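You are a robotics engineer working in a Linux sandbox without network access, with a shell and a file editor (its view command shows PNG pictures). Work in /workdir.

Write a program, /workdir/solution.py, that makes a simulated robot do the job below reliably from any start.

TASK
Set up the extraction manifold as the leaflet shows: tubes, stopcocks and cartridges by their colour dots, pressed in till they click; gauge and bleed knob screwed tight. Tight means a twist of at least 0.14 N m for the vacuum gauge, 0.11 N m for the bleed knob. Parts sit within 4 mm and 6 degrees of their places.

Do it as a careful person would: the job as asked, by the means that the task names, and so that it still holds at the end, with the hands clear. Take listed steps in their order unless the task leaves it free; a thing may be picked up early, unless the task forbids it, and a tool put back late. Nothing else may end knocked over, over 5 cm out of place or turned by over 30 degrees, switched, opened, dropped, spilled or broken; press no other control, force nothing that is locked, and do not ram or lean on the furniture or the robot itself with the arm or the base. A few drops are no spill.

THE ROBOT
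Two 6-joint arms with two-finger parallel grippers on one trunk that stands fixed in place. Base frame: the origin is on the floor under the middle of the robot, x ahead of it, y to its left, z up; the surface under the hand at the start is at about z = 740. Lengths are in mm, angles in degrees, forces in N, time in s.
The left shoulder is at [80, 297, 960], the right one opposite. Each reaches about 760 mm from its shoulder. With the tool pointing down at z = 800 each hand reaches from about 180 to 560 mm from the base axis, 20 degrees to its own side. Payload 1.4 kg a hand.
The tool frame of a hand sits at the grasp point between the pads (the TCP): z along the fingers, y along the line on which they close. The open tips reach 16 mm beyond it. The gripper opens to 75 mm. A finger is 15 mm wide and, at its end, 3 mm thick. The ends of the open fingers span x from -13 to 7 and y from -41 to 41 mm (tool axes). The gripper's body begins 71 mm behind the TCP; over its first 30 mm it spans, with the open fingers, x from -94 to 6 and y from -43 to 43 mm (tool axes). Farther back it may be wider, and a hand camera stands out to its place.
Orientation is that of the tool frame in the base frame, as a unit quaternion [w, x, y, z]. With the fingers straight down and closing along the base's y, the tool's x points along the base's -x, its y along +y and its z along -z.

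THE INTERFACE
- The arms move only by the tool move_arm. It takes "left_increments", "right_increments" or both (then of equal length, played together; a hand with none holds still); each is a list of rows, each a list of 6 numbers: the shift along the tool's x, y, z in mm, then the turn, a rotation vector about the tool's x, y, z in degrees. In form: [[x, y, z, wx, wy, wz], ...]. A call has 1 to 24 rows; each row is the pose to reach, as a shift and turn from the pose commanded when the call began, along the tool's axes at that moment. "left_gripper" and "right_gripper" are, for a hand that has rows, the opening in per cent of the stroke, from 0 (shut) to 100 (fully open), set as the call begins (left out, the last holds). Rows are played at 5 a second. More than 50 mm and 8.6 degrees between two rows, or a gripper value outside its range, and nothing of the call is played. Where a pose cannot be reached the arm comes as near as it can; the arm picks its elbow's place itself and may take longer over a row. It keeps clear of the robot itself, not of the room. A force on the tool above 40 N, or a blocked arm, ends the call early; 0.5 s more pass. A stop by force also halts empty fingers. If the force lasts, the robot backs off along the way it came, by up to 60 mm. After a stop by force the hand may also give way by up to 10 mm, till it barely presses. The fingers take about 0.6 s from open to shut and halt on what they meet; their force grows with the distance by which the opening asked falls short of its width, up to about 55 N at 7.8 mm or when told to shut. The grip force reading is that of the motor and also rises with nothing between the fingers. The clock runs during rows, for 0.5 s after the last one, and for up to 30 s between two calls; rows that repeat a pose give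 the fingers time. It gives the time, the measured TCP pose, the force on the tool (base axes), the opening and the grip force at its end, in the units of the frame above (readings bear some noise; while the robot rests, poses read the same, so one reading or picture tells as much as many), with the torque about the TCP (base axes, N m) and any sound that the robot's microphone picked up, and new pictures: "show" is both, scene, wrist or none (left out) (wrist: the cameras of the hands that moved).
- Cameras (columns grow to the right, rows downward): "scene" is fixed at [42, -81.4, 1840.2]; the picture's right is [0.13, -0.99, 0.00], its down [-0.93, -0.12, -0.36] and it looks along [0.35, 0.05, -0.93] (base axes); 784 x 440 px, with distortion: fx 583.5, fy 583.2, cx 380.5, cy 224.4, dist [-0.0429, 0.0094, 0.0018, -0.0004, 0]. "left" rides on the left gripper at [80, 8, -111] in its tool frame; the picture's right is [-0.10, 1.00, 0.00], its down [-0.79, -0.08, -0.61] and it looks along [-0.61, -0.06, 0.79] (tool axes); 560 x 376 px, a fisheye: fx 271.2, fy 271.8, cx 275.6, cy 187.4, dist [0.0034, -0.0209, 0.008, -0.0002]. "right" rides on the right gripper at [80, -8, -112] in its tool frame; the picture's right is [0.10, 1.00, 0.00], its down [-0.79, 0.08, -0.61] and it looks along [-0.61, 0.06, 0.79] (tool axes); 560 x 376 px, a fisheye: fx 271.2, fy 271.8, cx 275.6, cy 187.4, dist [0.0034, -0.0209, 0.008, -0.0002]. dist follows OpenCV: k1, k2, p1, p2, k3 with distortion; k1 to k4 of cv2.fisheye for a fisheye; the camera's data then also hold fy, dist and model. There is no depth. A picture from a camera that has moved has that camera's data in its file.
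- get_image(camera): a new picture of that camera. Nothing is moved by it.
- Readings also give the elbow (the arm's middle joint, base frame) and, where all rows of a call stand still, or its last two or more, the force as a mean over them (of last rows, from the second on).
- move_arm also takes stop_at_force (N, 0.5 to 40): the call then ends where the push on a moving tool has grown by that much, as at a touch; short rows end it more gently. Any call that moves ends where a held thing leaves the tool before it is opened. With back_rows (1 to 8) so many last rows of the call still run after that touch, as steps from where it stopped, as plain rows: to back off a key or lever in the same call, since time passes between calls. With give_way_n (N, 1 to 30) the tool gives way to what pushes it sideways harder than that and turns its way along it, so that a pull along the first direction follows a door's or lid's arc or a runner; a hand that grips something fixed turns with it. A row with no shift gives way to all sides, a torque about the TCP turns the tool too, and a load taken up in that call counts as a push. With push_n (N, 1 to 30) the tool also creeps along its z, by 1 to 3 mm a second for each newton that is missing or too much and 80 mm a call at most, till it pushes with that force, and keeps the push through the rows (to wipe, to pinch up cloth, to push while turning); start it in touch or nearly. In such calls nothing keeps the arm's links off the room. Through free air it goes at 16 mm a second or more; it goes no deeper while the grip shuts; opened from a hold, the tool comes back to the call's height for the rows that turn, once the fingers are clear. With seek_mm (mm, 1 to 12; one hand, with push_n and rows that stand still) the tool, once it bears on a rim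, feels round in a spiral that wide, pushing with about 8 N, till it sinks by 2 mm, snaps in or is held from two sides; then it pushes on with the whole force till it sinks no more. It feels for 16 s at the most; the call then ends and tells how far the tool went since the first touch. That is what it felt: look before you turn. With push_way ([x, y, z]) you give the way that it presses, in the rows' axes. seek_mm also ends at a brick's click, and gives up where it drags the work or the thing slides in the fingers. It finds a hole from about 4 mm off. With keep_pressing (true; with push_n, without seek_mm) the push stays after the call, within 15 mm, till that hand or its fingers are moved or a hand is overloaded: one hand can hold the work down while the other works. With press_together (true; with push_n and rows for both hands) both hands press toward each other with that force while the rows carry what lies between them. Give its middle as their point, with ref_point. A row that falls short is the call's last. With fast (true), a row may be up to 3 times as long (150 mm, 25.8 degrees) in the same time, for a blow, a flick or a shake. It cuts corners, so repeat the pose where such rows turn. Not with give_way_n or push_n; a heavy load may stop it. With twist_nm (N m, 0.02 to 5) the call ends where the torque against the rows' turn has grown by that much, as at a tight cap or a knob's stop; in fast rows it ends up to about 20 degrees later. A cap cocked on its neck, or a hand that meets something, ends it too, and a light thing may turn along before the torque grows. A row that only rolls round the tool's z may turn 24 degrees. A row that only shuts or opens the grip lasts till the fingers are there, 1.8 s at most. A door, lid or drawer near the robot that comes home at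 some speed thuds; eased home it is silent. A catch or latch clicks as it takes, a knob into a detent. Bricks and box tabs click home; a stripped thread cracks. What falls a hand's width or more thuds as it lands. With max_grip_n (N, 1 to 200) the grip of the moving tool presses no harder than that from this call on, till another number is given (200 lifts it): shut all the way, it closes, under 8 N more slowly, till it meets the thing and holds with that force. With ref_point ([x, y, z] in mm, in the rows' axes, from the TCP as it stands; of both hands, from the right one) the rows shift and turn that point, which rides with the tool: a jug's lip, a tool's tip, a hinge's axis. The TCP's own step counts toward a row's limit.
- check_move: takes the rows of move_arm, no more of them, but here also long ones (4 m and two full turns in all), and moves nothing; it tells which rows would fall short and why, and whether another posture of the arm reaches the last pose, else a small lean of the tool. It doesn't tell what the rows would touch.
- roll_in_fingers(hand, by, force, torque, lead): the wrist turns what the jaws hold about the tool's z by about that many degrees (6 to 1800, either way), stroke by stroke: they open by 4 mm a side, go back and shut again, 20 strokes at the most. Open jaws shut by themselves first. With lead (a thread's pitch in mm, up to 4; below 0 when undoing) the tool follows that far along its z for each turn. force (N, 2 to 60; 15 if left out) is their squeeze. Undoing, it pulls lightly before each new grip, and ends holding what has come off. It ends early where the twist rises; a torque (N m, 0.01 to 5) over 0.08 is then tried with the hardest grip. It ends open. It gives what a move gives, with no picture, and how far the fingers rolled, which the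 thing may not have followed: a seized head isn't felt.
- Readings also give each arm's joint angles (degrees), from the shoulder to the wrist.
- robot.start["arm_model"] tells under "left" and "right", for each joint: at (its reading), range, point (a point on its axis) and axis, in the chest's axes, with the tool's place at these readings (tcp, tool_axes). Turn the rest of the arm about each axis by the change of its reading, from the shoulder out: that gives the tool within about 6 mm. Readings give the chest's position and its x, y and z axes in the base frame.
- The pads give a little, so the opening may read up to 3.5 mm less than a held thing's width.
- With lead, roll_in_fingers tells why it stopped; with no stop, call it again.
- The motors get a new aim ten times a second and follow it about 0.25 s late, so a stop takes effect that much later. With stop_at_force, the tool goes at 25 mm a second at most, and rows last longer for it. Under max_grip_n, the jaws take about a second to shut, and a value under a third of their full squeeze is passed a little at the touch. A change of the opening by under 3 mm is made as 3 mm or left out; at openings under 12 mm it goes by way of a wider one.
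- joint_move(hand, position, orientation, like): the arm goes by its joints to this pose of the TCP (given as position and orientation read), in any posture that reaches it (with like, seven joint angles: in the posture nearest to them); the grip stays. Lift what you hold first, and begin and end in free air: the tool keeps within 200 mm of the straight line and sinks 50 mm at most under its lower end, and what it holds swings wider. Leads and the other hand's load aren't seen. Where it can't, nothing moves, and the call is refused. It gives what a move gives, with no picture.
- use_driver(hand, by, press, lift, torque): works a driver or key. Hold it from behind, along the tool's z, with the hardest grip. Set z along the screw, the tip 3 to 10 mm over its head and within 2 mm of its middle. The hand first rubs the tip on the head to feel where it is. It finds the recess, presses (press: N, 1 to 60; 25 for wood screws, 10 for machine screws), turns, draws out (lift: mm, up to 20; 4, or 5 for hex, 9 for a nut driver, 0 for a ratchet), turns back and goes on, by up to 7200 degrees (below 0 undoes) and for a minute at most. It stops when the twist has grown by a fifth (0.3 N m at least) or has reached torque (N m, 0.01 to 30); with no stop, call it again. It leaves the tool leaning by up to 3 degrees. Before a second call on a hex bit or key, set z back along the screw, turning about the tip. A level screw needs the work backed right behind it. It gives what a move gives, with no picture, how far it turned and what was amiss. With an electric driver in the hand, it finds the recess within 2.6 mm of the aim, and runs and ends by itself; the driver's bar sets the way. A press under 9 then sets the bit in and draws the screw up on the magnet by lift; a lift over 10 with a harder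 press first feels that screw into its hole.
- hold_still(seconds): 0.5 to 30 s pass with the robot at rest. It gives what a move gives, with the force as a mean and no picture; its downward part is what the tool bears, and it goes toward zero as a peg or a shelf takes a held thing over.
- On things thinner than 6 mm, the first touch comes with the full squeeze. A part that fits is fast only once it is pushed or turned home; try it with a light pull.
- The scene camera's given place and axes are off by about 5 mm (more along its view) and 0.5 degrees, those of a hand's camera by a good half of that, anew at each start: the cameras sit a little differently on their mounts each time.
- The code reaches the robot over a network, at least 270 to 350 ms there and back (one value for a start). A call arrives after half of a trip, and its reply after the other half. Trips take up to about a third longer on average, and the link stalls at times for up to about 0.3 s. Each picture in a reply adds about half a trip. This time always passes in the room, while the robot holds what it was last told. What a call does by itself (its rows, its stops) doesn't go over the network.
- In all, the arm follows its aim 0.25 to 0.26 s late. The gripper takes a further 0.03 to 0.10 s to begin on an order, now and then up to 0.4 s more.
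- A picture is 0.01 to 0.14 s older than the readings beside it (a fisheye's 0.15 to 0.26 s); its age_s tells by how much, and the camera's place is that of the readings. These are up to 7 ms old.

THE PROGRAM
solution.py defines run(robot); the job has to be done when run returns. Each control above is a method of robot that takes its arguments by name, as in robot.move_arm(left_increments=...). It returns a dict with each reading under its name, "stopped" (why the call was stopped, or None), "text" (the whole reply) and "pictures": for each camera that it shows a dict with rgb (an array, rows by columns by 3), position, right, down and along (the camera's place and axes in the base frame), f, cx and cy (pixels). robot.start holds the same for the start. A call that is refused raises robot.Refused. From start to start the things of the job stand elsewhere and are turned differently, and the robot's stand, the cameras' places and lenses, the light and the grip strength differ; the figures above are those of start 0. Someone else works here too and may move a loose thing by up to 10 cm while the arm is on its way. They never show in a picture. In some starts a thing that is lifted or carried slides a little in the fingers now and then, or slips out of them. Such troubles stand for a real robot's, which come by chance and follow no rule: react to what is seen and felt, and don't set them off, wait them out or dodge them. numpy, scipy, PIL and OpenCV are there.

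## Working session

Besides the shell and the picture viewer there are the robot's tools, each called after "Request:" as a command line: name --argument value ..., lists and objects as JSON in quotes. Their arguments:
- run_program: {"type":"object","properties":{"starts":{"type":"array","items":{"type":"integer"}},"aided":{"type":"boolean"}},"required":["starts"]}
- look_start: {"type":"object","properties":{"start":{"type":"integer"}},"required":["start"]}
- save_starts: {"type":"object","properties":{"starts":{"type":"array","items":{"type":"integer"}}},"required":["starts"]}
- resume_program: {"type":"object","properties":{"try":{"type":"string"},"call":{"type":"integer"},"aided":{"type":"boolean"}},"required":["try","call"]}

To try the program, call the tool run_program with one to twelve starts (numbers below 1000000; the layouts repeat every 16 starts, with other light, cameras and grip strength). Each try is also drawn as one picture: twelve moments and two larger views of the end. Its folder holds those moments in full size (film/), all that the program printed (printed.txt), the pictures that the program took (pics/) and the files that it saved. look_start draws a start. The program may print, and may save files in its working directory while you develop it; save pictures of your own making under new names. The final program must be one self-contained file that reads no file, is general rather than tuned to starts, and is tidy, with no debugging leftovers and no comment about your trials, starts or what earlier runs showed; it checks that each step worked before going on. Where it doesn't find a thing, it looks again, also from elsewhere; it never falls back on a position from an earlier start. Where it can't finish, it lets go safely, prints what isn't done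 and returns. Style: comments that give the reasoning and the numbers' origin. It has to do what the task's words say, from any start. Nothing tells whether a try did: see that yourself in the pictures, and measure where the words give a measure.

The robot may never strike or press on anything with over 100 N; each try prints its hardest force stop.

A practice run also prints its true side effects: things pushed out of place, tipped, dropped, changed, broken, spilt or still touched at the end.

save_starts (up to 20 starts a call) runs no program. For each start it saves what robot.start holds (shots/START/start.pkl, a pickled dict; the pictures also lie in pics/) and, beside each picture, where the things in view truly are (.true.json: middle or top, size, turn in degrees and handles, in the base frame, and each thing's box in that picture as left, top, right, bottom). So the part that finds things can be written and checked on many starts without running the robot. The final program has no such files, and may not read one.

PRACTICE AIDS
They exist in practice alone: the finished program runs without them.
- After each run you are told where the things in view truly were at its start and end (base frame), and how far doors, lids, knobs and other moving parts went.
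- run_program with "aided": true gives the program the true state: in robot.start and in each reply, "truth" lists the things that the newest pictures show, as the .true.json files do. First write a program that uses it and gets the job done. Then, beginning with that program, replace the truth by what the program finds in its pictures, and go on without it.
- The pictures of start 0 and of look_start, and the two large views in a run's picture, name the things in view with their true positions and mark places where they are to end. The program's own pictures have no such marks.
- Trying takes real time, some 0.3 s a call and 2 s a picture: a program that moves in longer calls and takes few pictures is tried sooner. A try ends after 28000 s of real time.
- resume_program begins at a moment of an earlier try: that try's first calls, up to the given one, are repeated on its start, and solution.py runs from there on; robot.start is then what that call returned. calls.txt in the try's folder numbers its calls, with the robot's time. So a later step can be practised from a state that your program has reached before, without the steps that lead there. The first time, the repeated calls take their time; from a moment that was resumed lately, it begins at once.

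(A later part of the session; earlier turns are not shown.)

```bash
cd /workdir; cat src/c_vision.py src/d_arm.py src/e_world.py
```

```text
# ---------------------------------------------------------------- pictures

# The middle and half width of each hue, and its least saturation; the bench is a dull blue.
HUES = {'red': (0, 12, 0.3), 'orange': (22, 11, 0.45), 'yellow': (47, 13, 0.33), 'green': (137, 24, 0.25),
        'teal': (182, 17, 0.2), 'blue': (228, 11, 0.45), 'purple': (269, 20, 0.25)}


class Picture:
    """One picture with its lens; `place` is the camera's pose as the robot gives it."""

    def __init__(self, data):
        self.rgb = np.asarray(data['rgb'])
        self.size = np.array(self.rgb.shape[1::-1])
        self.focal = np.array([data['f'], data['fy']])
        self.centre = np.array([data['cx'], data['cy']])
        self.dist = list(data['dist'])
        self.fisheye = data['model'] == 'fisheye'
        axes = np.column_stack([data['right'], data['down'], data['along']])
        self.place = pose(data['position'], Rotation.from_matrix(axes).as_matrix())
        image = self.rgb.astype(np.float32)
        self.sharp = cv2.GaussianBlur(image, (0, 0), 0.7)
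        soft = cv2.GaussianBlur(image, (0, 0), 1.5 if self.fisheye else 1.1)
        self.slopes = np.dstack(np.gradient(soft, axis=(1, 0))).reshape(-1, 6)
        self.hsv = cv2.cvtColor(self.sharp / 255, cv2.COLOR_RGB2HSV).reshape(-1, 3)
        self.hidden = np.zeros(self.rgb.shape[:2], np.uint8)

    def bend(self, flat):
        """The lens law of OpenCV, on angles (fisheye) or tangents."""
        k, r2 = self.dist, (flat ** 2).sum(-1, keepdims=True)
        if self.fisheye:
            return flat * (1 + r2 * (k[0] + r2 * (k[1] + r2 * (k[2] + r2 * k[3]))))
        p = np.array([k[3], k[2]])
        r2 = np.minimum(r2, 2)
        radial = 1 + r2 * (k[0] + r2 * (k[1] + r2 * k[4]))
        return flat * (radial + 2 * (flat @ p)[..., None]) + r2 * p

    def project(self, points):
        """Pixels of points given in the camera's frame."""
        side, depth = points[..., :2], points[..., 2:]
        if self.fisheye:
            off = np.linalg.norm(side, axis=-1, keepdims=True) + 1e-9
            flat = side / off * np.minimum(np.arctan2(off, depth), 1.4)
        else:
            flat = side / np.maximum(depth, 1)
        return self.bend(flat) * self.focal + self.centre

    def rays(self, pixels):
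        bent = (np.asarray(pixels, float) - self.centre) / self.focal
        flat = bent.copy()
        for _ in range(8):
            flat += bent - self.bend(flat)
        off = np.linalg.norm(flat, axis=-1, keepdims=True) + 1e-9
        angle = off if self.fisheye else np.arctan(off)
        return np.concatenate([flat / off * np.sin(angle), np.cos(angle)], -1)

    def cells(self, pixels):
        whole = np.clip(np.rint(pixels).astype(np.int32), 0, self.size - 1)
        return whole[..., 1] * self.size[0] + whole[..., 0]

    def shows(self, points, between=False):
        """Which of these points lie in the picture, in the lens's field and not behind the hand."""
        pixels = self.project(points)
        return (((pixels > 4) & (pixels < self.size - 5)).all(-1) & (unit(points)[..., 2] > 0.5)
                & (self.hidden.ravel()[self.cells(pixels)] <= between))

    def hide(self, points, front=False):
        """Rule out what a convex body covers; only a front part hides what is between the pads."""
        pixels = np.rint(self.project(points[unit(points)[:, 2] > 0.2])).astype(np.int32)
        if len(pixels) > 2:
            hull = cv2.convexHull(pixels)
            cv2.fillConvexPoly(self.hidden, hull, 1 + front)
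            cv2.polylines(self.hidden, [hull], True, 1 + front, 1 if front else 7)

    def is_colour(self, pixels, colour):
        """Whether these pixels have the colour; 'pale' is anything well brighter than most of them."""
        hue, depth, value = self.hsv[self.cells(pixels)].T
        if colour == 'pale':
            return value > 1.3 * np.percentile(value, 35)
        middle, width, least = HUES[colour]
        return (np.abs((hue - middle + 180) % 360 - 180) < width) & (depth > least) & (value > 0.2)

    def normals(self, view, edges):
        """Pixels of the edges, and the direction across each that points to its inner side."""
        pixels = self.project(apply(view, edges[:, POINT]))
        along = unit(self.project(apply(view, edges[:, POINT] + edges[:, ALONG] / 2)) - pixels)
        inward = self.project(apply(view, edges[:, POINT] + edges[:, INWARD] / 2)) - pixels
        across = along[:, ::-1] * [-1, 1]
        return pixels, across * np.where((across * inward).sum(1) < 0, -1, 1)[:, None]

    def agreement(self, pixels, across, edges):
        """-1 to 1: whether the picture changes at these pixels as each edge says it should."""
        weights = (across[:, :, None] * edges[:, None, TINT]).reshape(-1, 6).astype(np.float32)
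        return saturated(np.einsum('...k,...k', self.slopes[self.cells(pixels)], weights), edges, 4)

    def find_edges(self, pixels, across, edges, reach):
        """The step nearest to each pixel, across its edge, and whether there is one at all."""
        steps = np.arange(-reach - 1, reach + 1.1, 0.5)
        profile = 0
        for side in (-1, 0, 1):
            at = (pixels + side * across[:, ::-1] * [-1, 1])[:, None] + across[:, None] * steps[:, None]
            profile = profile + cv2.remap(self.sharp, at.astype(np.float32), None, cv2.INTER_CUBIC,
                                          borderMode=cv2.BORDER_REPLICATE) / 3
        profile = (profile * edges[:, None, TINT]).sum(2)
        slope = profile[:, 2:] - profile[:, :-2]
        slope = np.where(edges[:, EITHER, None], np.abs(slope), slope)
        before, here, after = slope[:, :-2], slope[:, 1:-1], slope[:, 2:]
        peaks = np.where((here >= before) & (here > after) & (here > 3), here, 0)
        best = np.arange(len(pixels)), (peaks * np.exp(-0.5 * (steps[2:-2] / reach) ** 2)).argmax(1)
        bow = np.minimum(before[best] - 2 * here[best] + after[best], -1e-6)
        offset = steps[2:-2][best[1]] + np.clip((before[best] - after[best]) / bow, -1, 1) / 4
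        return pixels + across * offset[:, None], peaks[best] > 0


def saturated(change, edges, knee):
    """A change of colour as a vote, so that one strong stray edge counts no more than a right one."""
    vote = change / (np.abs(change) + knee)
    return np.where(edges[:, EITHER], np.abs(vote) - 0.2, vote)


def facing(edges, eye):
    """Which edges can be seen from a point given in their own frame."""
    sight = unit(eye - edges[:, POINT])
    return (((sight * edges[:, SHOWN]).sum(-1) > edges[:, LEAST])
            & ((sight * edges[:, TURNED]).sum(-1) <= 0))


def screened(points, eye, screens, depth=0.8, first=3.0):
    """Whether the line of sight to each point runs through a solid, by more than the depth."""
    steps = np.r_[first, np.arange(6, 40, 4), np.arange(40, 130, 7), np.arange(130, 420, 25)]
    probes = points[:, None] + unit(eye - points)[:, None] * steps[:, None]
    return screens.distance(probes.reshape(-1, 3), 3).reshape(len(points), -1).min(1) < -depth


class Fit:
    """Least-squares fit of the camera's pose and of things' poses to the edges in one picture.

    The unknowns are rows (shift and turn), each with a prior spread: one for the frame that
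    carries the camera, and one for each thing. Things in the camera's own hand move with it.
    """

    def __init__(self, picture, carrier, mount, spread):
        self.picture, self.mount = picture, mount
        self.priors, self.spreads = [carrier], [np.array(spread, float)]
        self.rows = np.zeros((1, 6))
        self.items = []
        self.covariance = np.eye(6)

    def pose(self, k):
        return self.priors[k] @ from_row(self.change(k))

    def camera(self):
        return self.pose(0) @ self.mount

    def change(self, k):
        return self.rows[k] * self.spreads[k]

    def view(self, k):
        return inverse(self.mount if self.items[k - 1]['held'] else self.camera()) @ self.pose(k)

    def linearise(self, k, points):
        """Pixels of a thing's points, and how they move with each unknown (in its spreads)."""
        view = self.view(k)
        seen = apply(view, points)
        pixels = self.picture.project(seen)
        lens = np.stack([self.picture.project(seen + 0.01 * e) - pixels for e in np.eye(3)], -1) * 100

        def moves(frame, local):
            shift = lens @ frame[:3, :3]
            return np.concatenate([shift, np.radians(np.cross(local[:, None], shift))], -1)

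        slopes = np.zeros((len(points), 2, len(self.rows), 6))
        slopes[:, :, k] = moves(view, points) * self.spreads[k]
        if not self.items[k - 1]['held']:
            slopes[:, :, 0] = -moves(inverse(self.mount), apply(self.mount, seen)) * self.spreads[0]
        return pixels, slopes.reshape(len(points), 2, -1)

    def visible(self, k):
        item, view = self.items[k - 1], self.view(k)
        edges = item['edges']
        edges = edges[facing(edges, inverse(view)[:3, 3])]
        between = np.abs(apply(self.pose(k), edges[:, POINT])[:, 1]) < item['gap'] / 2 + 1.5
        edges = edges[self.picture.shows(apply(view, edges[:, POINT]), between & item['held'])]
        if item['screens'] is not None and len(edges):
            # The screens were placed round the thing's expected pose, so the test is made there.
            at = self.priors[0] @ self.priors[k] if item['held'] else self.priors[k]
            edges = edges[~screened(apply(at, edges[:, POINT]), apply(at, inverse(view)[:3, 3]), item['screens'])]
        return edges

    def solve(self, tolerance):
        for _ in range(3):
            normal, right = np.eye(self.rows.size), -self.rows.ravel()
            for k, item in enumerate(self.items, 1):
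                points, found, across = item['matches']
                if len(points):
                    pixels, slopes = self.linearise(k, points)
                    slopes = np.einsum('ni,nij->nj', across, slopes)
                    item['misses'] = ((found - pixels) * across).sum(1)
                    # Neighbouring samples of an edge share their errors, hence a whole pixel each.
                    weights = 1 / (1 + (item['misses'] / tolerance) ** 2) / max(1.0, tolerance) ** 2
                    # Glare makes a whole thing look about 0.4 px larger or smaller; that is solved for too.
                    swell, total = weights @ slopes, weights.sum() + 1 / 0.4 ** 2
                    normal = normal + slopes.T @ (slopes * weights[:, None]) - np.outer(swell, swell) / total
                    right = right + slopes.T @ (weights * item['misses']) - swell * (weights @ item['misses']) / total
            self.covariance = np.linalg.inv(normal)
            self.rows = self.rows + (self.covariance @ right).reshape(-1, 6)

    def search(self, k):
        """Try the ways in which the thing may lie off in the picture, on a grid about 3 px fine."""
        edges = self.visible(k)
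        edges = edges[::len(edges) // 110 + 1]
        pixels, slopes = self.linearise(k, edges[:, POINT])
        across = self.picture.normals(self.view(k), edges)[1]
        root = np.linalg.cholesky(self.covariance)
        _, sizes, ways = np.linalg.svd(slopes.reshape(2 * len(edges), -1) @ root, full_matrices=False)
        sizes = sizes[:5] / np.sqrt(len(edges))
        step = 2.5 if self.picture.fisheye else 1.5
        while np.prod(2 * (2.7 * sizes // step) + 1) > 25000:
            step *= 1.1
        grid = np.stack(np.meshgrid(*[np.arange(-(2.7 * s // step), 2.7 * s // step + 1) * step / (s + 1e-9)
                                      for s in sizes]), -1).reshape(-1, len(sizes))
        grid = grid[(grid ** 2).sum(1) < 11]
        changes = grid @ ways[:len(sizes)] @ root.T
        tried = pixels + (changes @ slopes.reshape(2 * len(edges), -1).T).reshape(len(grid), -1, 2)
        scores = self.picture.agreement(tried, across, edges).mean(1) - 0.006 * (grid ** 2).sum(1)
        self.rows = self.rows + changes[scores.argmax()].reshape(-1, 6)

    def add(self, edges, prior, spread, held=False, screens=None, least=0.5, gap=0.0):
        """Match one more thing. Gives its number, or None if too few of its edges are found."""
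        before = self.rows, self.covariance
        item = dict(edges=edges, held=held, gap=gap, screens=screens, share=0.0, count=0)
        self.items.append(item)
        self.priors.append(prior)
        self.spreads.append(np.array(spread, float) + 1e-3)
        self.rows = np.vstack([self.rows, np.zeros(6)])
        self.covariance = np.eye(self.rows.size)
        self.covariance[:-6, :-6] = before[1]
        k = len(self.items)
        if len(self.visible(k)) >= 10:
            self.search(k)
            for reach in (5, 3.5, 2.5, 2) if self.picture.fisheye else (3, 2, 1.5):
                shown = self.visible(k)
                if len(shown) < 10:
                    item['share'] = 0.0
                    break
                pixels, across = self.picture.normals(self.view(k), shown)
                found, there = self.picture.find_edges(pixels, across, shown, reach)
                item['matches'], item['misses'] = (shown[there, POINT], found[there], across[there]), np.zeros(0)
                self.solve(reach / 4)
                item['count'] = int((np.abs(item['misses']) < (1.0 if self.picture.fisheye else 0.6)).sum())
                item['share'] = item['count'] / len(shown)
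        self.last = item
        if item['share'] >= least and item['count'] >= 8:
            return k
        for kept in (self.items, self.priors, self.spreads):
            kept.pop()
        self.rows, self.covariance = before
        return None


def candidates(picture, camera, edges, marks, rest, area, screens, headings):
    """The likeliest few placings of a thing that rests in this way somewhere in the area.

    Each spot of the right colour is tried as one of the thing's marks, at each of the headings.
    """
    view, eye = inverse(camera), camera[:3, 3]
    edges, image, found = moved(rest, edges), picture.sharp.reshape(-1, 3), []
    for point, colour in marks:
        point = apply(rest, point)
        spots = np.stack(np.meshgrid(np.arange(*area[0], 4.0), np.arange(*area[1], 4.0), BENCH + point[2]), -1)
        spots = spots[np.linalg.norm(spots - eye, axis=-1) < 600]
        spots = spots[picture.shows(apply(view, spots))]
        if len(spots):
            spots = spots[picture.is_colour(picture.project(apply(view, spots)), colour)]
        if len(spots) * len(headings) > 300000:
            spots = spots[(np.rint((spots[:, :2] - spots[0, :2]) / 4) % 2 == 0).all(1)]
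        if len(spots):
            spots = spots[~screened(spots, eye, screens, -2, 0.1)]
        for angle in headings if len(spots) else ():
            axes = turn(2, angle)
            origins = spots - axes @ point
            # A few edges weed out most spots; all of them then rank the rest.
            for count, kept in ((16, 40), (90, 3)):
                shown = edges[facing(edges, (eye - np.median(origins, 0)) @ axes)]
                some = shown[np.linspace(0, len(shown) - 1, min(count, len(shown))).astype(int)]
                steps = some[:, POINT] + np.array([3.0, -3.0])[:, None, None] * some[:, INWARD]
                seen = apply(view, origins)[:, None, None] + steps @ (view[:3, :3] @ axes).T
                colours = image[picture.cells(picture.project(seen.astype(np.float32)))]
                votes = saturated(((colours[:, 0] - colours[:, 1]) * some[:, TINT]).sum(-1), some, 15)
                scores = votes.sum(1) / max(len(some), 10)
                best = np.argsort(-scores)[:kept]
                origins, scores = origins[best], scores[best]
            found += [(score, pose(origin, axes)) for score, origin in zip(scores, origins)]
    chosen = []
    for score, T in sorted(found, key=lambda pair: -pair[0])[:60]:
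        if score > 0.15 and len(chosen) < 3 and all(max(apart(T, other)) > 15 for other in chosen):
            chosen.append(T)
    return chosen


# ---------------------------------------------------------------- the arm and its shape

# Lengths and ranges as in robot.start['arm_model'], without the third joint, which is fixed.
# The elbow and the wrist's yaw stop short of the postures in which they lose a direction, and the
# roll short of its end by what its reading may be off.
SIDE = {'left': -1.0, 'right': 1.0}
LIMITS = np.array([[-148, 173], [-88, 118], [28, 175], [-88, 88], [12, 168], [-115, 115.0]])
UPPER_ARM, FOREARM, WRIST, HAND, OFFSET = 264.0, (245.0, 60.0), 74.0, 166.3, 44.0
STROKE, PAD_GIVE = 75.0, 4.0
# How hard each joint pulls toward its aim, in N m a radian, from pressing on fixed things.
STIFFNESS = np.array([400, 400, 350, 10, 10, 10])


def shoulder(hand):
    return np.array([60, -300 * SIDE[hand], 960])


def links(hand, joints):
    """The frame after each joint, and the tool's."""
    side = SIDE[hand]
    return list(itertools.accumulate([
        spun(2, side * joints[0], shoulder(hand)), spun(1, joints[1], (20, 0, 0)),
        spun(1, joints[2] - 90, (0, 0, UPPER_ARM)), spun(1, joints[3], (FOREARM[0], 0, FOREARM[1])),
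        spun(2, side * (90 - joints[4]), (WRIST, 0, 0)), spun(0, side * joints[5]),
        spun(1, 90, (HAND, 0, -OFFSET))], np.matmul))


def posture(hand, T):
    """Joint angles for one tool pose or many, elbow up. Out of reach, the elbow comes out straight."""
    side = SIDE[hand]
    x, y, z = np.moveaxis(T[..., :3, 3] - HAND * T[..., :3, 2] - OFFSET * T[..., :3, 0] - shoulder(hand), -1, 0)
    swing = np.arctan2(y, x)
    axes = turn(2, -np.degrees(swing)) @ T[..., :3, :3]
    yaw = np.arcsin(np.clip(axes[..., 1, 2], -1, 1))
    pitch = np.arctan2(-axes[..., 2, 2], axes[..., 0, 2])
    roll = np.arctan2(axes[..., 1, 0], axes[..., 1, 1])
    out, up = np.hypot(x, y) - 20 - WRIST * np.cos(pitch), z + WRIST * np.sin(pitch)
    fore = np.hypot(*FOREARM)
    bend = np.arccos(np.clip((out ** 2 + up ** 2 - UPPER_ARM ** 2 - fore ** 2) / (2 * UPPER_ARM * fore), -1, 1))
    lift = np.arctan2(out, up) - np.arctan2(fore * np.sin(bend), UPPER_ARM + fore * np.cos(bend))
    elbow = bend + np.arctan2(*FOREARM[::-1])
    angles = side * swing, lift, elbow, pitch - lift - elbow + np.pi / 2, np.pi / 2 - side * yaw, side * roll
    return np.degrees(np.stack(angles, -1))


def leeway(joints):
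    """How far each joint is from the nearer end of its range."""
    return np.minimum(joints - LIMITS[:, 0], LIMITS[:, 1] - joints)


def joint_slopes(hand, joints):
    """How the tool shifts and turns, in its own axes, for a degree of each joint."""
    frames = links(hand, joints)
    axes = np.array([frame_[:3, k] for frame_, k in zip(frames, (2, 1, 1, 1, 2, 0))])
    axes[[0, 4, 5]] *= SIDE[hand] * np.array([[1], [-1], [1]])
    levers = frames[6][:3, 3] - np.array([frame_[:3, 3] for frame_ in frames[:6]])
    return np.hstack([np.radians(np.cross(axes, levers)) @ frames[6][:3, :3], axes @ frames[6][:3, :3]]).T


def straining(hand, T, force, point):
    """The aim at which a tool that is held at T pushes with a force, given in the base's axes, on a point."""
    joints = posture(hand, T)
    force = T[:3, :3].T @ force
    wrench = np.r_[np.degrees(force), np.cross(point, force)] / 1000
    return links(hand, joints + np.degrees(wrench @ joint_slopes(hand, joints) / STIFFNESS))[6]


def finger_points():
    """The skin of a finger from its pad at y = 0, as the other hand's camera showed it: a wedge."""
    points = []
    for z in (16, 13, 10, 6, 2, -2, -7, -12, -18, -24, -30, -36, -43, -50, -56, -62):
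        far = np.interp(z, (-62, -47, 16), (-94, -58, -7))
        thick = np.interp(z, (-46, -35, -24, -4, 16), (26, 19, 13, 6.5, 2.7))
        xs = np.linspace(far, 7.5, int((7.5 - far) / (4 if z > -10 else 7)) + 2)
        points += [(x, y, z) for x in xs for y in (0, thick)]
        points += [(x, y, z) for x in (far, 7.5) for y in np.arange(5, thick - 2, 6)]
    return np.array(points)


def finger_outline():
    """The open fingers' outline as their own camera sees it: slanted back, outer side, tip."""
    edges = []
    for side in (1, -1):
        for start, end, inward, step in (((-8.9, 37.35, 12), (-41.4, 37.35, -36), EY, 3),
                                         ((8.4, 38.7, 12), (8.5, 43.5, -15), -EY, 2.5),
                                         ((8.5, 43.5, -15), (8.7, 55.7, -45), -EY, 2.5),
                                         ((5.6, 38.1, 16), (5.6, 39.4, 16), -EX - EZ, 1)):
            mirror = np.array([1, side, 1])
            edges.append(line(mirror * start, mirror * end, mirror * inward, -LIGHT, step, least=-1))
    return np.vstack(edges)


def box_points(x, y, z, step):
    axes = [np.linspace(low, high, int((high - low) / step) + 2) for low, high in (x, y, z)]
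    points = np.stack(np.meshgrid(*axes), -1).reshape(-1, 3)
    return points[((points == points.min(0)) | (points == points.max(0))).any(1)]


def balls(start, end, radius):
    count = int(np.linalg.norm(np.subtract(end, start)) / radius * 1.5) + 1
    return np.column_stack([np.linspace(start, end, count), np.full(count, radius)])


FINGER = finger_points()
BODY = box_points((-94, 6), (-43, 43), (-92, -62), 11)
# The forearm and the wrist's motors, in the frames of their links.
ARM_BALLS = {2: np.vstack([balls((0, 0, 0), (60, 0, 60), 50), balls((60, 0, 60), (245, 0, 60), 45)]),
             3: np.vstack([balls((10, 0, 0), (74, 0, 0), 42), balls((68, 0, 40), (68, 0, 72), 42)])}


def skin(solids):
    """Points on the surface of these solids, as balls without a radius."""
    parts = []
    for T, half, rounded in solids:
        points = box_points(*zip(-half, half), 12 if half.max() > 60 else 7)
        if rounded:
            points[:, :2] *= rounded / np.maximum(np.hypot(*points[:, :2].T), rounded)[:, None]
        parts.append(apply(T, points))
    return np.pad(np.vstack(parts), ((0, 0), (0, 1)))


@functools.cache
def hand_balls(hand, gap):
    """The hand as small and large balls; the small ones grow away from the tips, whose place is known best."""
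    points = np.vstack([FINGER + (0, gap / 2, 0), FINGER * (1, -1, 1) - (0, gap / 2, 0), BODY])
    camera = np.array([84, -8 * SIDE[hand], -117])
    return (np.column_stack([points, np.clip((6 - points[:, 2]) * 0.04, 0, 4)]),
            np.vstack([balls((-OFFSET, 0, -110), (-OFFSET, 0, -180), 38), balls((-10, 0, -117), camera, 11),
                       balls(camera, camera, 26)]))
# ---------------------------------------------------------------- the bench

# Where things of this job can lie: within the arms' reach, short of the next bench's kit.
AREA = ((160, 900), (-740, 680))
# The bench top, and the robot's plate, mast and arm columns out to where check_move refuses a pose.
FURNITURE = [block((0, 1500), (-1500, 1500), (BENCH - 200, BENCH - 1)), block((-150, 174), (-424, 424), (790, 855)),
             block((-150, 40), (-70, 70), (855, 1600))] + [rod(71, 855, 1010, *shoulder(hand)[:2]) for hand in HANDS]


class World:
    """All things, where they are believed to be."""

    def __init__(self):
        for kind in ('tank', 'rack', 'lid', 'leaflet', 'tray', 'stand', 'gauge', 'knob', 'plug'):
            setattr(self, kind, Thing(kind))
        self.parts = {kind: [Thing(kind) for _ in COLOURS] for kind in TRAY_ROWS}
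        self.things = [self.tank, self.rack, self.lid, self.leaflet, self.tray, self.stand, self.gauge,
                       self.knob, self.plug] + sum(self.parts.values(), [])
        self.stocked = False
        self.borders, self.mishaps = None, []

    def placed(self, without=()):
        """Things with a known place; one that fell from a hand has none."""
        return [t for t in self.things if t.pose is not None and t.holder is None and t not in without
                and not (t.astray and t.pose[2, 3] > BENCH + 30)]

    def riders(self, thing):
        return [t for t in self.things if t.seat is thing]

    def put(self, thing, T):
        """Give a thing a new pose; what stands in it goes along."""
        for rider in self.riders(thing) if thing.pose is not None else ():
            rider.pose = T @ inverse(thing.pose) @ rider.pose
        thing.pose = T

    def obstacles(self, without=()):
        return Solids(FURNITURE + [s for t in self.placed(without) for s in t.solids()])

    def bad_luck(self, poses):
        """A cost for tool poses like those in which something went wrong, so that a new try differs."""
        return sum(4 * (np.linalg.norm((poses - T)[..., :3, 3], axis=-1) < 50)
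                   * (np.linalg.norm((poses - T)[..., :3, :3], axis=(-2, -1)) < 0.5) for T in self.mishaps)

    def mark_borders(self):
        solids = self.screens()
        self.borders = solids.low.min(0)[:2], solids.high.max(0)[:2]

    def screens(self, without=(), more=()):
        return Solids([s for t in self.placed(without) for s in t.solids(clear=False)] + list(more))

    def edges(self, thing, without=()):
        """A thing's own edges, with those of the parts in it where these stand in plain view."""
        if thing is self.tray and not self.riders(thing):
            filled = [moved(pose((x, y, z)), Thing(kind).edges) for kind, (y, z, _) in TRAY_ROWS.items()
                      for x in TRAY_X[:5]]
            return np.vstack([thing.edges] + [edges[edges[:, 2] > 45] for edges in filled] * (not self.stocked))
        riders = [r for r in self.riders(thing) if r not in without and thing in (self.tray, self.lid)]
        return np.vstack([thing.edges] + [moved(inverse(thing.pose) @ r.pose, r.edges) for r in riders])
```

```bash
cd /workdir; cat src/g_belief.py; 
```

```text
# ---------------------------------------------------------------- where the hands truly are

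class Belief:
    """A Kalman filter over the errors of the arms' readings and of the things' places.

    An arm's error is a row in its tool frame. It is made of offsets of the joints, which drift with
    the posture as the links sag, of a smooth rest, and of a part that holds only near the posture
    of the last picture. The spreads are those that pictures of a fixed thing showed.
    """
    OFFSETS, DRIFTS = np.array([0.4, 0.9, 0.6, 1.5, 1.6, 2.3]), np.array([0.4, 0.76, 0.2, 1.0, 1.6, 0.1])
    SMOOTH, LOCAL = np.repeat([2.0, 0.3], 3), np.repeat([1.0, 0.15], 3)
    WAVES = np.random.default_rng(0).normal(size=(14, 6)) / 80
    MIDDLE = np.array([10, 35, 110, 0, 90, 0])

    def __init__(self, world):
        self.world = world
        self.anchors = dict.fromkeys(HANDS, self.MIDDLE)
        sizes = [self.terms('left', self.MIDDLE).shape[1]] * 2 + [6] * len(world.things)
        ends = np.cumsum(sizes)
        self.slots = {key: np.arange(end - size, end) for key, size, end in zip([*HANDS, *world.things], sizes, ends)}
        self.mean, self.covariance = np.zeros(ends[-1]), np.eye(ends[-1])

    def nearness(self, hand, joints):
        return np.exp(-0.5 * (np.linalg.norm(joints - self.anchors[hand]) / 30) ** 2)

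    def terms(self, hand, joints):
        slopes, phases = joint_slopes(hand, joints), self.WAVES @ joints
        waves = np.r_[0.7, np.r_[np.sin(phases), np.cos(phases)] / np.sqrt(len(phases))]
        return np.hstack([np.diag(self.LOCAL) * self.nearness(hand, joints), slopes * self.OFFSETS,
                          np.kron((joints - self.MIDDLE) / 195, slopes * self.DRIFTS),
                          np.kron(waves, np.diag(self.SMOOTH))])

    def error(self, hand, joints):
        return from_row(self.terms(hand, joints) @ self.mean[self.slots[hand]])

    def spread(self, key, joints=None):
        """The spread of a thing's row, or of a hand's at these joints."""
        terms = np.eye(6) if joints is None else self.terms(key, joints)
        return np.sqrt(np.diag(terms @ self.covariance[np.ix_(self.slots[key], self.slots[key])] @ terms.T))

    def loosen(self, key, spread, kept=1.0):
        """Add doubt to a thing's place, or to the local part of a hand's; keep a share of the old."""
        slot = self.slots[key][:6]
        self.mean[slot] *= kept
        self.covariance[slot] *= kept
        self.covariance[:, slot] *= kept
        self.covariance[slot, slot] += np.square(spread)

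    def arrive(self, hand, joints):
        """Move the local part to a new posture; friction renews a little of it even in the same."""
        kept = 0.9 * self.nearness(hand, joints)
        self.loosen(hand, np.sqrt(1 - kept ** 2), kept)
        self.anchors[hand] = joints

    def learn(self, hand, joints, fit, seen):
        """Take in what a fit says about the hand and the things seen, each with its number in it."""
        numbers = [0, *seen.values()]
        cells = np.concatenate([6 * k + np.arange(6) for k in numbers])
        spreads = np.concatenate([fit.spreads[k] for k in numbers])
        # Taking the fit's own prior out again leaves what the picture alone has told.
        certainty = np.linalg.inv(fit.covariance[np.ix_(cells, cells)])
        pull, certainty = certainty @ fit.rows.ravel()[cells], certainty - np.eye(len(cells))
        terms = np.zeros((len(cells), len(self.mean)))
        terms[:6, self.slots[hand]] = self.terms(hand, joints)
        for row, thing in enumerate(seen, 1):
            terms[6 * row + np.arange(6), self.slots[thing]] = 1
        terms /= spreads[:, None]
        cross = self.covariance @ terms.T
        gain = cross @ np.linalg.inv(np.eye(len(cells)) + certainty @ terms @ cross)
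        self.mean += gain @ pull
        self.covariance -= gain @ certainty @ cross.T
        self.covariance = (self.covariance + self.covariance.T) / 2
        for thing in self.world.placed():
            if thing.seat is None:
                self.world.put(thing, nudged(thing.pose, self.mean[self.slots[thing]]))
            self.mean[self.slots[thing]] = 0


class View:
    """A hand's picture with the readings that belong to it."""

    def __init__(self, arm, data):
        self.arm, self.data, self.gap = arm, data, arm.gap
        self.read = Picture(data).place @ inverse(arm.given_mount)
        self.joints = posture(arm.hand, self.read)
        self.load, self.hold = arm.load, arm.hold

    def picture(self):
        picture, view = Picture(self.data), inverse(self.arm.mount)
        for front, side in itertools.product((False, True), (1, -1)):
            finger = (FINGER + (0, self.gap / 2, 0))[(FINGER[:, 0] > 7) | (not front)] * (1, side, 1)
            for part in (finger[finger[:, 2] > -31], finger[finger[:, 2] < -29]):
                picture.hide(apply(view, part), front)
        picture.hide(apply(view, BODY), True)
        return picture

    def tool(self):
        return self.read @ self.arm.belief.error(self.arm.hand, self.joints)

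    def camera(self):
        return self.tool() @ self.arm.mount


class Arm:
    """One arm, moved by true poses: what the belief knows of its error is allowed for."""

    def __init__(self, robot, hand, belief):
        self.robot, self.hand, self.belief = robot, hand, belief
        self.load = self.hold = self.grasp = self.width = self.span = None
        self.refuge, self.heard = 0.0, ''
        self.note(robot.start)
        self.aim = self.read
        self.mount = self.given_mount = inverse(self.read) @ Picture(robot.start['pictures'][hand]).place

    def note(self, reply):
        quaternion = np.roll(reply[self.hand + '_orientation'], -1)
        self.read = pose(reply[self.hand + '_position'], Rotation.from_quat(quaternion).as_matrix())
        self.joints = np.delete(reply[self.hand + '_joint angles'], 2)
        self.gap = reply[self.hand + '_finger_gap']
        self.force = np.array(reply[self.hand + '_wrist_force'])
        self.torque = np.array(reply[self.hand + '_ft_torque'])
        self.stopped, self.text = reply.get('stopped'), reply.get('text', '')
        self.heard += self.text.partition('heard')[2]

    def place(self):
        return self.read @ self.belief.error(self.hand, self.joints)

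    def view(self):
        view = View(self, self.robot.get_image(camera=self.hand)['pictures'][self.hand])
        self.read, self.joints = view.read, view.joints
        return view

    def calibrate(self, views):
        """Find the camera's place on the hand from the open fingers, the one sharp thing in a mean."""
        picture = Picture({**views[0].data, 'rgb': np.mean([view.data['rgb'] for view in views], 0)})
        fit = Fit(picture, pose(), self.given_mount, [0] * 6)
        if fit.add(finger_outline(), pose(), [2.5, 2.5, 3, 0.3, 0.3, 0.3], held=True):
            self.mount = inverse(fit.view(1))

    def play(self, rows, opening=None, **options):
        """One call of move_arm; False if it was stopped. `aim` keeps count of the commanded pose."""
        if opening is not None:
            options[self.hand + '_gripper'] = float(np.clip(100 * opening / STROKE, 0, 100))
        try:
            self.note(self.robot.move_arm(**{self.hand + '_increments': np.round(rows, 3).tolist()}, **options))
        except self.robot.Refused as refusal:
            raise Trouble(f'a move was refused: {refusal}') from refusal
        short = 'out of reach' in self.text
        self.aim = self.read if self.stopped or short else self.aim @ from_row(rows[-1])
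        if self.load and self.gap < self.width - PAD_GIVE:
            raise Trouble(f'the {self.lose().name} slipped out')
        if short:
            raise Trouble(f'the {self.hand} arm falls short')
        return not self.stopped

    def follow(self, poses, trust=1.0, wait=False, **options):
        """Go through true poses; False if stopped.

        Friction leaves the hand about 1 mm behind its aim. Going on the same way the lag stays, so
        the rows count from the reading (trust 1); going to and fro they count from the aim (0).
        """
        self.aim = self.aim @ from_row(trust * to_row(inverse(self.aim) @ self.read))
        for first in range(0, len(poses), 23):
            # A first row that stands still lasts until the fingers are there.
            joints, last = self.joints, np.zeros(6)
            rows = [last] * (wait and not first)
            for T in poses[first:first + 23]:
                for _ in range(2):
                    aim = T @ inverse(self.belief.error(self.hand, joints))
                    joints = posture(self.hand, aim)
                # A row may be 50 mm and 8.6 degrees from the one before.
                step = to_row(inverse(from_row(last)) @ inverse(self.aim) @ aim)
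                step /= max(1, np.linalg.norm(step[:3]) / 49, np.linalg.norm(step[3:]) / 8.4)
                last = to_row(from_row(last) @ from_row(step))
                rows.append(last)
            if not self.play(rows, **options):
                return False
        return True

    def line(self, T, step=8.0, **options):
        start = self.place()
        row = to_row(inverse(start) @ T)
        count = int(max(np.linalg.norm(row[:3]), 3 * np.linalg.norm(row[3:])) / step) + 1
        return self.follow([start @ from_row(row * (k + 1) / count) for k in range(count)], **options)

    def swing(self, end, **options):
        """A straight move of the joints that starts and ends softly."""
        start = posture(self.hand, self.place())
        length, angle = sweep(self.hand, start, end)
        count = int(max(length / 26, angle / 5)) + 3
        shares = (1 - np.cos(np.pi * np.arange(1, count + 1) / count)) / 2
        if not self.follow([links(self.hand, start + (end - start) * share)[6] for share in shares], 0.4, **options):
            raise Trouble(f'the {self.hand} arm was stopped on its way')

    def grip(self, opening, **options):
        self.play(np.zeros((1, 6)), opening, **options)

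    def relax(self):
        """Take off what the hand still presses with."""
        if apart(self.aim, self.read)[0] > 2:
            self.follow([self.place()] * int(apart(self.aim, self.read)[1] / 8 + 1), 0)

    def press(self, force):
        """Press the held thing straight down, and ease off again.

        The wrist is far softer than the shoulder, so a plain push down would lever the thing sideways.
        """
        start = self.place()
        rise = np.linspace(0, 1, int(force / 5) + 3)[1:]
        shares = np.r_[rise, 1, 1, rise[-2::-1]]
        self.follow([straining(self.hand, raised(start, -min(3, force / 8) * reached), -force * share * EZ, self.hold[:3, 3])
                     for share, reached in zip(shares, np.maximum.accumulate(shares))], 0)
        self.follow([raised(start, (self.place() - start)[2, 3])] * 2, 0)

    def lose(self):
        """Note that the held thing is no longer in the hand."""
        thing, self.load = self.load, None
        thing.pose, thing.holder, thing.astray = self.place() @ self.hold, None, True
        return thing

    def withdraw(self):
        """Straight up to the height at which the last travel ended, which is in free air."""
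        rise, self.refuge = self.refuge - self.place()[2, 3], 0.0
        if rise > 5:
            self.relax()
            self.line(raised(self.place(), rise))
```

```bash
cd /workdir; cat src/h_scout.py
```

```text
# ---------------------------------------------------------------- finding things

# The large things, and how well each tells the camera's pose.
LANDMARKS = {'tank': 1.0, 'tray': 1.0, 'rack': 1.0, 'lid': 1.2, 'stand': 0.3, 'leaflet': 0.2}
# The merit that a thing in good view reaches and that other things taken for it do not.
CONVINCING = dict(tank=110, tray=150, rack=110, lid=140, stand=68, leaflet=52,
                  gauge=36, knob=18, cartridge=18, tube=18, stopcock=12, plug=12)
# The survey: rings round the shoulder (radius, lean) and the first joint's angles on each. At 990
# the hand is over all but the leaflet, which stands beyond the outer ring.
TOUR = ((210, 0, (-45, 5, 55)), (310, 5, (45, 15, -15, -45)), (400, 22, (-25, 5, 35)))
PARKED = np.array([-50, *TUCKED])


class Sighting:
    """A place at which a view seems to show a thing."""

    def __init__(self, view, fit, start):
        self.view, self.fit, self.start = view, fit, start
        self.share, self.count = fit.last['share'], fit.last['count']
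        self.merit = self.count * (1.6 - 0.6 / self.share)
        self.pose = nudged(start, fit.change(1))


class Scout:
    """Moves the arms through free air and keeps the world up to date from their pictures."""

    def __init__(self, robot):
        self.world = World()
        self.belief = Belief(self.world)
        self.arms = {hand: Arm(robot, hand, self.belief) for hand in HANDS}

    def offer(self, fit, edges, at, spread, screens, least):
        origin = pose(at[:3, 3])
        return fit.add(moved(inverse(origin) @ at, edges), origin, spread, screens=screens, least=least)

    def match(self, view, focus=()):
        """Fit the known things to a view and learn from it. Gives the fit and the things seen."""
        world, belief, hand = self.world, self.belief, view.arm.hand
        belief.arrive(hand, view.joints)
        picture, tool, camera = view.picture(), view.tool(), inverse(view.camera())
        fit = Fit(picture, tool, view.arm.mount, 1.3 * belief.spread(hand, view.joints))
        screens = world.screens(more=view.load.solids(tool @ view.hold, False) if view.load else ())
        shown = {}
        for thing in world.placed():
            points = apply(camera @ thing.pose, thing.edges[:, POINT])
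            if thing.seat is None and (thing in focus or thing.kind not in RESTS):
                shown[thing] = (picture.shows(points) & (np.linalg.norm(points, axis=1) < 600)).mean()
        seen = {}
        # Large things in full view come first: they are hard to mistake, and narrow the search.
        for thing in sorted(shown, key=lambda t: -shown[t] * LANDMARKS.get(t.kind, 0)):
            if shown[thing] > 0.2:
                belief.loosen(thing, np.array([0.2, 0.2, 0, 0, 0, 0.1]) * (thing is not world.tank))
                spread = 1.3 * belief.spread(thing) + (0.4, 0.4, 0.2, 0.1, 0.1, 0.3)
                number = self.offer(fit, world.edges(thing, focus), thing.pose, spread, screens, 0.55)
                if number:
                    seen[thing] = number
        if seen:
            belief.learn(hand, view.joints, fit, seen)
        if view.load:
            self.match_load(view, picture)
        return fit, seen

    def match_load(self, view, picture):
        """See how a thing lies in the hand: between flat pads it can slide and swing about the closing line.

        A large slide is only believed if it explains the picture clearly better than a small one.
        """
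        arm, pads, best, least = view.arm, pose((0, 0, 8)), None, 0
        edges, grasp = moved(inverse(pads) @ arm.grasp, view.load.edges), arm.grasp
        screens = self.world.screens(more=view.load.solids(view.tool() @ grasp, False))
        for spread in ((1.2, 0.5, 1.2, 1, 2, 1), (4, 0.5, 4, 1, 8, 1)):
            fit = Fit(picture, view.tool(), arm.mount, [0] * 6)
            if fit.add(edges, pads, spread, True, screens, gap=view.gap) and fit.last['count'] > least:
                best, arm.hold = fit, fit.pose(1) @ inverse(pads) @ grasp
                arm.grasp = arm.hold if least else grasp
            least = 1.25 * fit.last['count'] + 4
        return best

    def scan(self, view, thing, area=AREA):
        """Search a view for a thing that rests on the bench. Gives sightings, the best first."""
        world, picture, camera = self.world, view.picture(), view.camera()
        without = [thing] + world.riders(thing)
        taken = Solids([s for t in world.placed(without) for s in t.solids(clear=t is not world.tank)])
        edges, found = world.edges(thing), []
        # What the camera's pose may be off by shows as a thing that floats or leans.
        doubt = self.belief.spread(view.arm.hand, view.joints)
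        spread = [4, 4, 2 + doubt[:3].max(), *[0.5 + doubt[3:].max()] * 2, 8 if thing.kind in RESTS else 2.5]
        for rest in RESTS.get(thing.kind, [pose()]):
            if thing.kind in RESTS:
                headings = [0] if abs(rest[2, 2]) > 0.9 else range(0, 360, 9)
            else:
                headings = range(-135, -45, 2) if thing is world.leaflet else range(0, 360, 4)
            for T in candidates(picture, camera, edges, thing.marks(), rest, area, taken, headings):
                fit = Fit(picture, view.tool(), view.arm.mount, [0.1] * 3 + [0.01] * 3)
                if self.offer(fit, edges, T @ rest, spread, world.screens(without, thing.solids(T @ rest, False)), 0.45):
                    found.append(Sighting(view, fit, T @ rest))
        return sorted(found, key=lambda sighting: -sighting.merit)

    def accept(self, thing, sighting):
        view = sighting.view
        thing.seat, thing.depth, thing.astray = None, 0.0, False
        self.world.put(thing, sighting.start)
        self.belief.loosen(thing, (40, 40, 0.3, 0.1, 0.1, 10), kept=0)
        self.belief.arrive(view.arm.hand, view.joints)
        self.belief.learn(view.arm.hand, view.joints, sighting.fit, {thing: 1})

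    def settle(self, thing, site, spin):
        """Note that a thing now stands at a site. The rack and the lid have play in the tank, so they stay their own."""
        self.world.put(thing, site.place() @ spin)
        thing.seat, thing.depth, thing.astray = None if thing.kind in LANDMARKS else site.seat, site.depth, False
        self.belief.loosen(thing, (1.2, 1.2, 1, 0.1, 0.1, 0.4) if site.seat else (3, 3, 0.3, 0.1, 0.1, 3), kept=0)

    def travel(self, arm, end, opening=None):
        """Move an arm to a posture or a pose, after the other one has got out of the way."""
        for other in self.arms.values():
            if other is not arm and np.abs(other.joints - PARKED).max() > 10 and end is not PARKED:
                self.travel(other, PARKED)
        end = posture(arm.hand, end) if end.ndim == 2 else end
        load, opening = (skin(arm.load.solids(arm.hold)), None) if arm.load else (None, opening)
        way = find_way(arm.hand, posture(arm.hand, arm.place()), end, arm.gap, load, self.world.obstacles(), opening)
        arm.refuge = 0.0
        for k, joints in enumerate(way[1:], 2):
            arm.swing(joints, opening=opening if k == len(way) else None)
        arm.refuge = arm.place()[2, 3]

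    def tour(self, move):
        """Pictures of the whole bench from both hands."""
        views = []
        for arm in (self.arms['right'], self.arms['left']):
            for radius, lean, swings in TOUR:
                for swing in swings:
                    joints = posture(arm.hand, tool_pose(shoulder(arm.hand) + (radius, 0, 30), 0, lean))
                    move(arm, np.r_[swing, joints[1:]], opening=STROKE)
                    views.append(arm.view())
            move(arm, PARKED)
        return views

    def look_at(self, point, skip=0):
        """Point a hand at a spot from close by; `skip` passes over the views that were best."""
        options, solids, screens = [], self.world.obstacles(), self.world.screens()
        glass = Solids(self.world.tank.solids() if self.world.tank.pose is not None else [])
        for hand, aside, lean, distance in itertools.product(HANDS, range(-90, 91, 30), (0, 20, 40), (100, 150, 220)):
            T = tool_pose(point, heading(point - shoulder(hand)) + aside, lean) @ pose((0, 0, -distance))
            joints, eye = posture(hand, T), apply(T, self.arms[hand].mount[:3, 3])
            if leeway(joints).min() > 5 and clearance(hand, joints, STROKE, solids) > 20:
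                hidden = [screened(point[None], eye, some, 0, 25)[0] for some in (screens, glass)]
                options.append((strain(joints) + distance / 25 + abs(lean - 25) / 15 + 20 * hidden[0] + 3 * hidden[1], hand, T))
        chosen = []
        for _, hand, T in sorted(options, key=lambda option: option[0]):
            if all(apart(T, other)[1] > 45 for _, other in chosen):
                chosen.append((hand, T))
        if not chosen:
            raise Trouble('no hand can look there')
        hand, T = chosen[skip % len(chosen)]
        self.travel(self.arms[hand], T, STROKE)
        return self.arms[hand].view()

    def inspect(self, thing, point, radius, tries=2):
        """Look for a thing round a spot from close by, and take it into the world if it is there."""
        area = [(max(middle - radius, low), min(middle + radius, high)) for middle, (low, high) in zip(point, AREA)]
        for skip in range(tries):
            view = self.look_at(np.array([*point[:2], BENCH + (20 if thing.kind in RESTS else 80)]), skip)
            self.match(view)
            sightings = self.scan(view, thing, area)
            if sightings and sightings[0].merit >= CONVINCING[thing.kind]:
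                self.accept(thing, sightings[0])
                self.match(view, [thing])
                return True
        return False

    def search(self, thing, views):
        """Find a thing in the views of a tour: whatever looks like it gets a closer look."""
        doubtful, tried = [], []

        def holds(sighting):
            middle = apply(sighting.pose, thing.edges[:, POINT].mean(0))
            if any(np.linalg.norm(middle - other) < 25 for other in tried):
                return False
            tried.append(middle)
            return self.inspect(thing, middle, 50 if thing.kind in RESTS else 170)

        for view in views:
            for sighting in self.scan(view, thing)[:2]:
                if sighting.merit >= 0.8 * CONVINCING[thing.kind] and sighting.share > 0.75 and holds(sighting):
                    return
                doubtful.append(sighting)
        if not any(holds(sighting) for sighting in sorted(doubtful, key=lambda s: -s.merit)[:8]):
            raise Trouble(f'the {thing.name} is not to be seen')

    def confirm(self, arm, thing):
        """Check from the hand's picture that a thing, or the tray that it stands in, has not been moved."""
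        loose = thing if thing.seat is None else thing.seat
        fit, seen = self.match(arm.view(), [thing])
        if loose is self.world.tank or loose.depth or loose.vouched:
            return
        if loose not in seen or fit.items[seen[loose] - 1]['share'] < 0.65:
            before = loose.pose
            self.relocate(loose)
            # Found at the same place, it is only hard to see from here.
            loose.vouched = apart(before, loose.pose)[0] < 6
            raise Trouble(f'the {loose.name} was not seen where it had been')

    def stands_in(self, site):
        """Whether a picture shows the site's thing standing there."""
        thing = site.thing
        fit = self.match(self.look_at(site.own.high.max(0) * EZ + site.at[:3, 3] * (1, 1, 0)))[0]
        screens = self.world.screens(more=thing.solids(site.place(), False))
        return bool(self.offer(fit, thing.edges, site.place(), (1, 1, 2, 2, 2, 2), screens, 0.6))

    def relocate(self, thing, sites=()):
        """Find a thing again: in a hole that it may have dropped into, near its last place, or anywhere."""
        middle = apply(thing.pose, thing.edges[:, POINT].mean(0))
        for arm in self.arms.values():
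            arm.withdraw()
        for site in sites:
            if site.seat and np.hypot(*(thing.pose - site.at)[:2, 3]) < 15 and self.stands_in(site):
                self.settle(thing, site, pose())
                return
        if not self.inspect(thing, middle, 140 if thing.kind in RESTS else 250):
            views = self.tour(self.travel)
            for view in views:
                self.match(view)
            self.search(thing, views)

    def read_tray(self, views):
        """Tell by their bands' colours which parts stand in which holes of the tray."""
        world = self.world
        holes = [(kind, world.tray.pose @ pose((x, y, z))) for kind, (y, z, _) in TRAY_ROWS.items() for x in TRAY_X]
        screens = world.screens(more=[s for kind, T in holes for s in Thing(kind).solids(T)])
        votes, counts = np.zeros((len(holes), len(COLOURS))), np.full(len(holes), 1e-6)
        for view in views:
            picture, camera = view.picture(), view.camera()
            for k, (kind, T) in enumerate(holes):
                radius, low, high = BANDS[kind]
                toward = heading(camera[:3, 3] - T[:3, 3])
                band = np.array([T[:3, 3] + turn(2, toward + side) @ (radius, 0, z)
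                                 for side in (-35, 0, 35) for z in np.linspace(low + 2, high - 2, 4)])
                seen = apply(inverse(camera), band[~screened(band, camera[:3, 3], screens)])
                seen = seen[picture.shows(seen) & (np.linalg.norm(seen, axis=1) < 450)]
                votes[k] += [picture.is_colour(picture.project(seen), colour).sum() for colour in COLOURS]
                counts[k] += len(seen)
        shares = votes / counts[:, None]
        for row, kind in enumerate(TRAY_ROWS):
            table = shares[6 * row:6 * row + 6].T
            for part, colour, hole in zip(world.parts[kind], *linear_sum_assignment(-table)):
                part.paint(COLOURS[colour])
                if table[colour, hole] > 0.3:
                    part.pose, part.seat = holes[6 * row + hole][1], world.tray
        world.plug.pose, world.plug.seat = holes[12 + shares[12:].max(1).argmin()][1], world.tray
        for part in world.riders(world.tray):
            part.depth = TRAY_TOP - (part.pose - world.tray.pose)[2, 3]
        world.stocked = True

    def survey(self):
        world = self.world
        self.arms['left'].swing(PARKED)
        views = self.tour(lambda arm, joints, **options: arm.swing(joints, **options))
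        for arm in self.arms.values():
            arm.calibrate([view for view in views if view.arm is arm])
        large, best = [getattr(world, kind) for kind in LANDMARKS], {}
        for view in views:
            self.match(view)
            for thing in large:
                for sighting in self.scan(view, thing)[:1] if thing.pose is None else ():
                    if sighting.merit >= CONVINCING[thing.kind] and sighting.share > 0.8:
                        self.accept(thing, sighting)
                    elif thing not in best or sighting.merit > best[thing].merit:
                        best[thing] = sighting
        if world.leaflet.pose is None and world.leaflet in best:
            self.accept(world.leaflet, best[world.leaflet])
        for view in views:
            self.match(view)
        for thing in large:
            if thing.pose is None:
                self.search(thing, views)
        close = self.look_at(apply(world.tray.pose, (0, -10, 100)))
        self.match(close)
        self.read_tray(views + [close])
        for thing in world.things:
            if thing.pose is None:
                self.search(thing, views)
        world.mark_borders()
```

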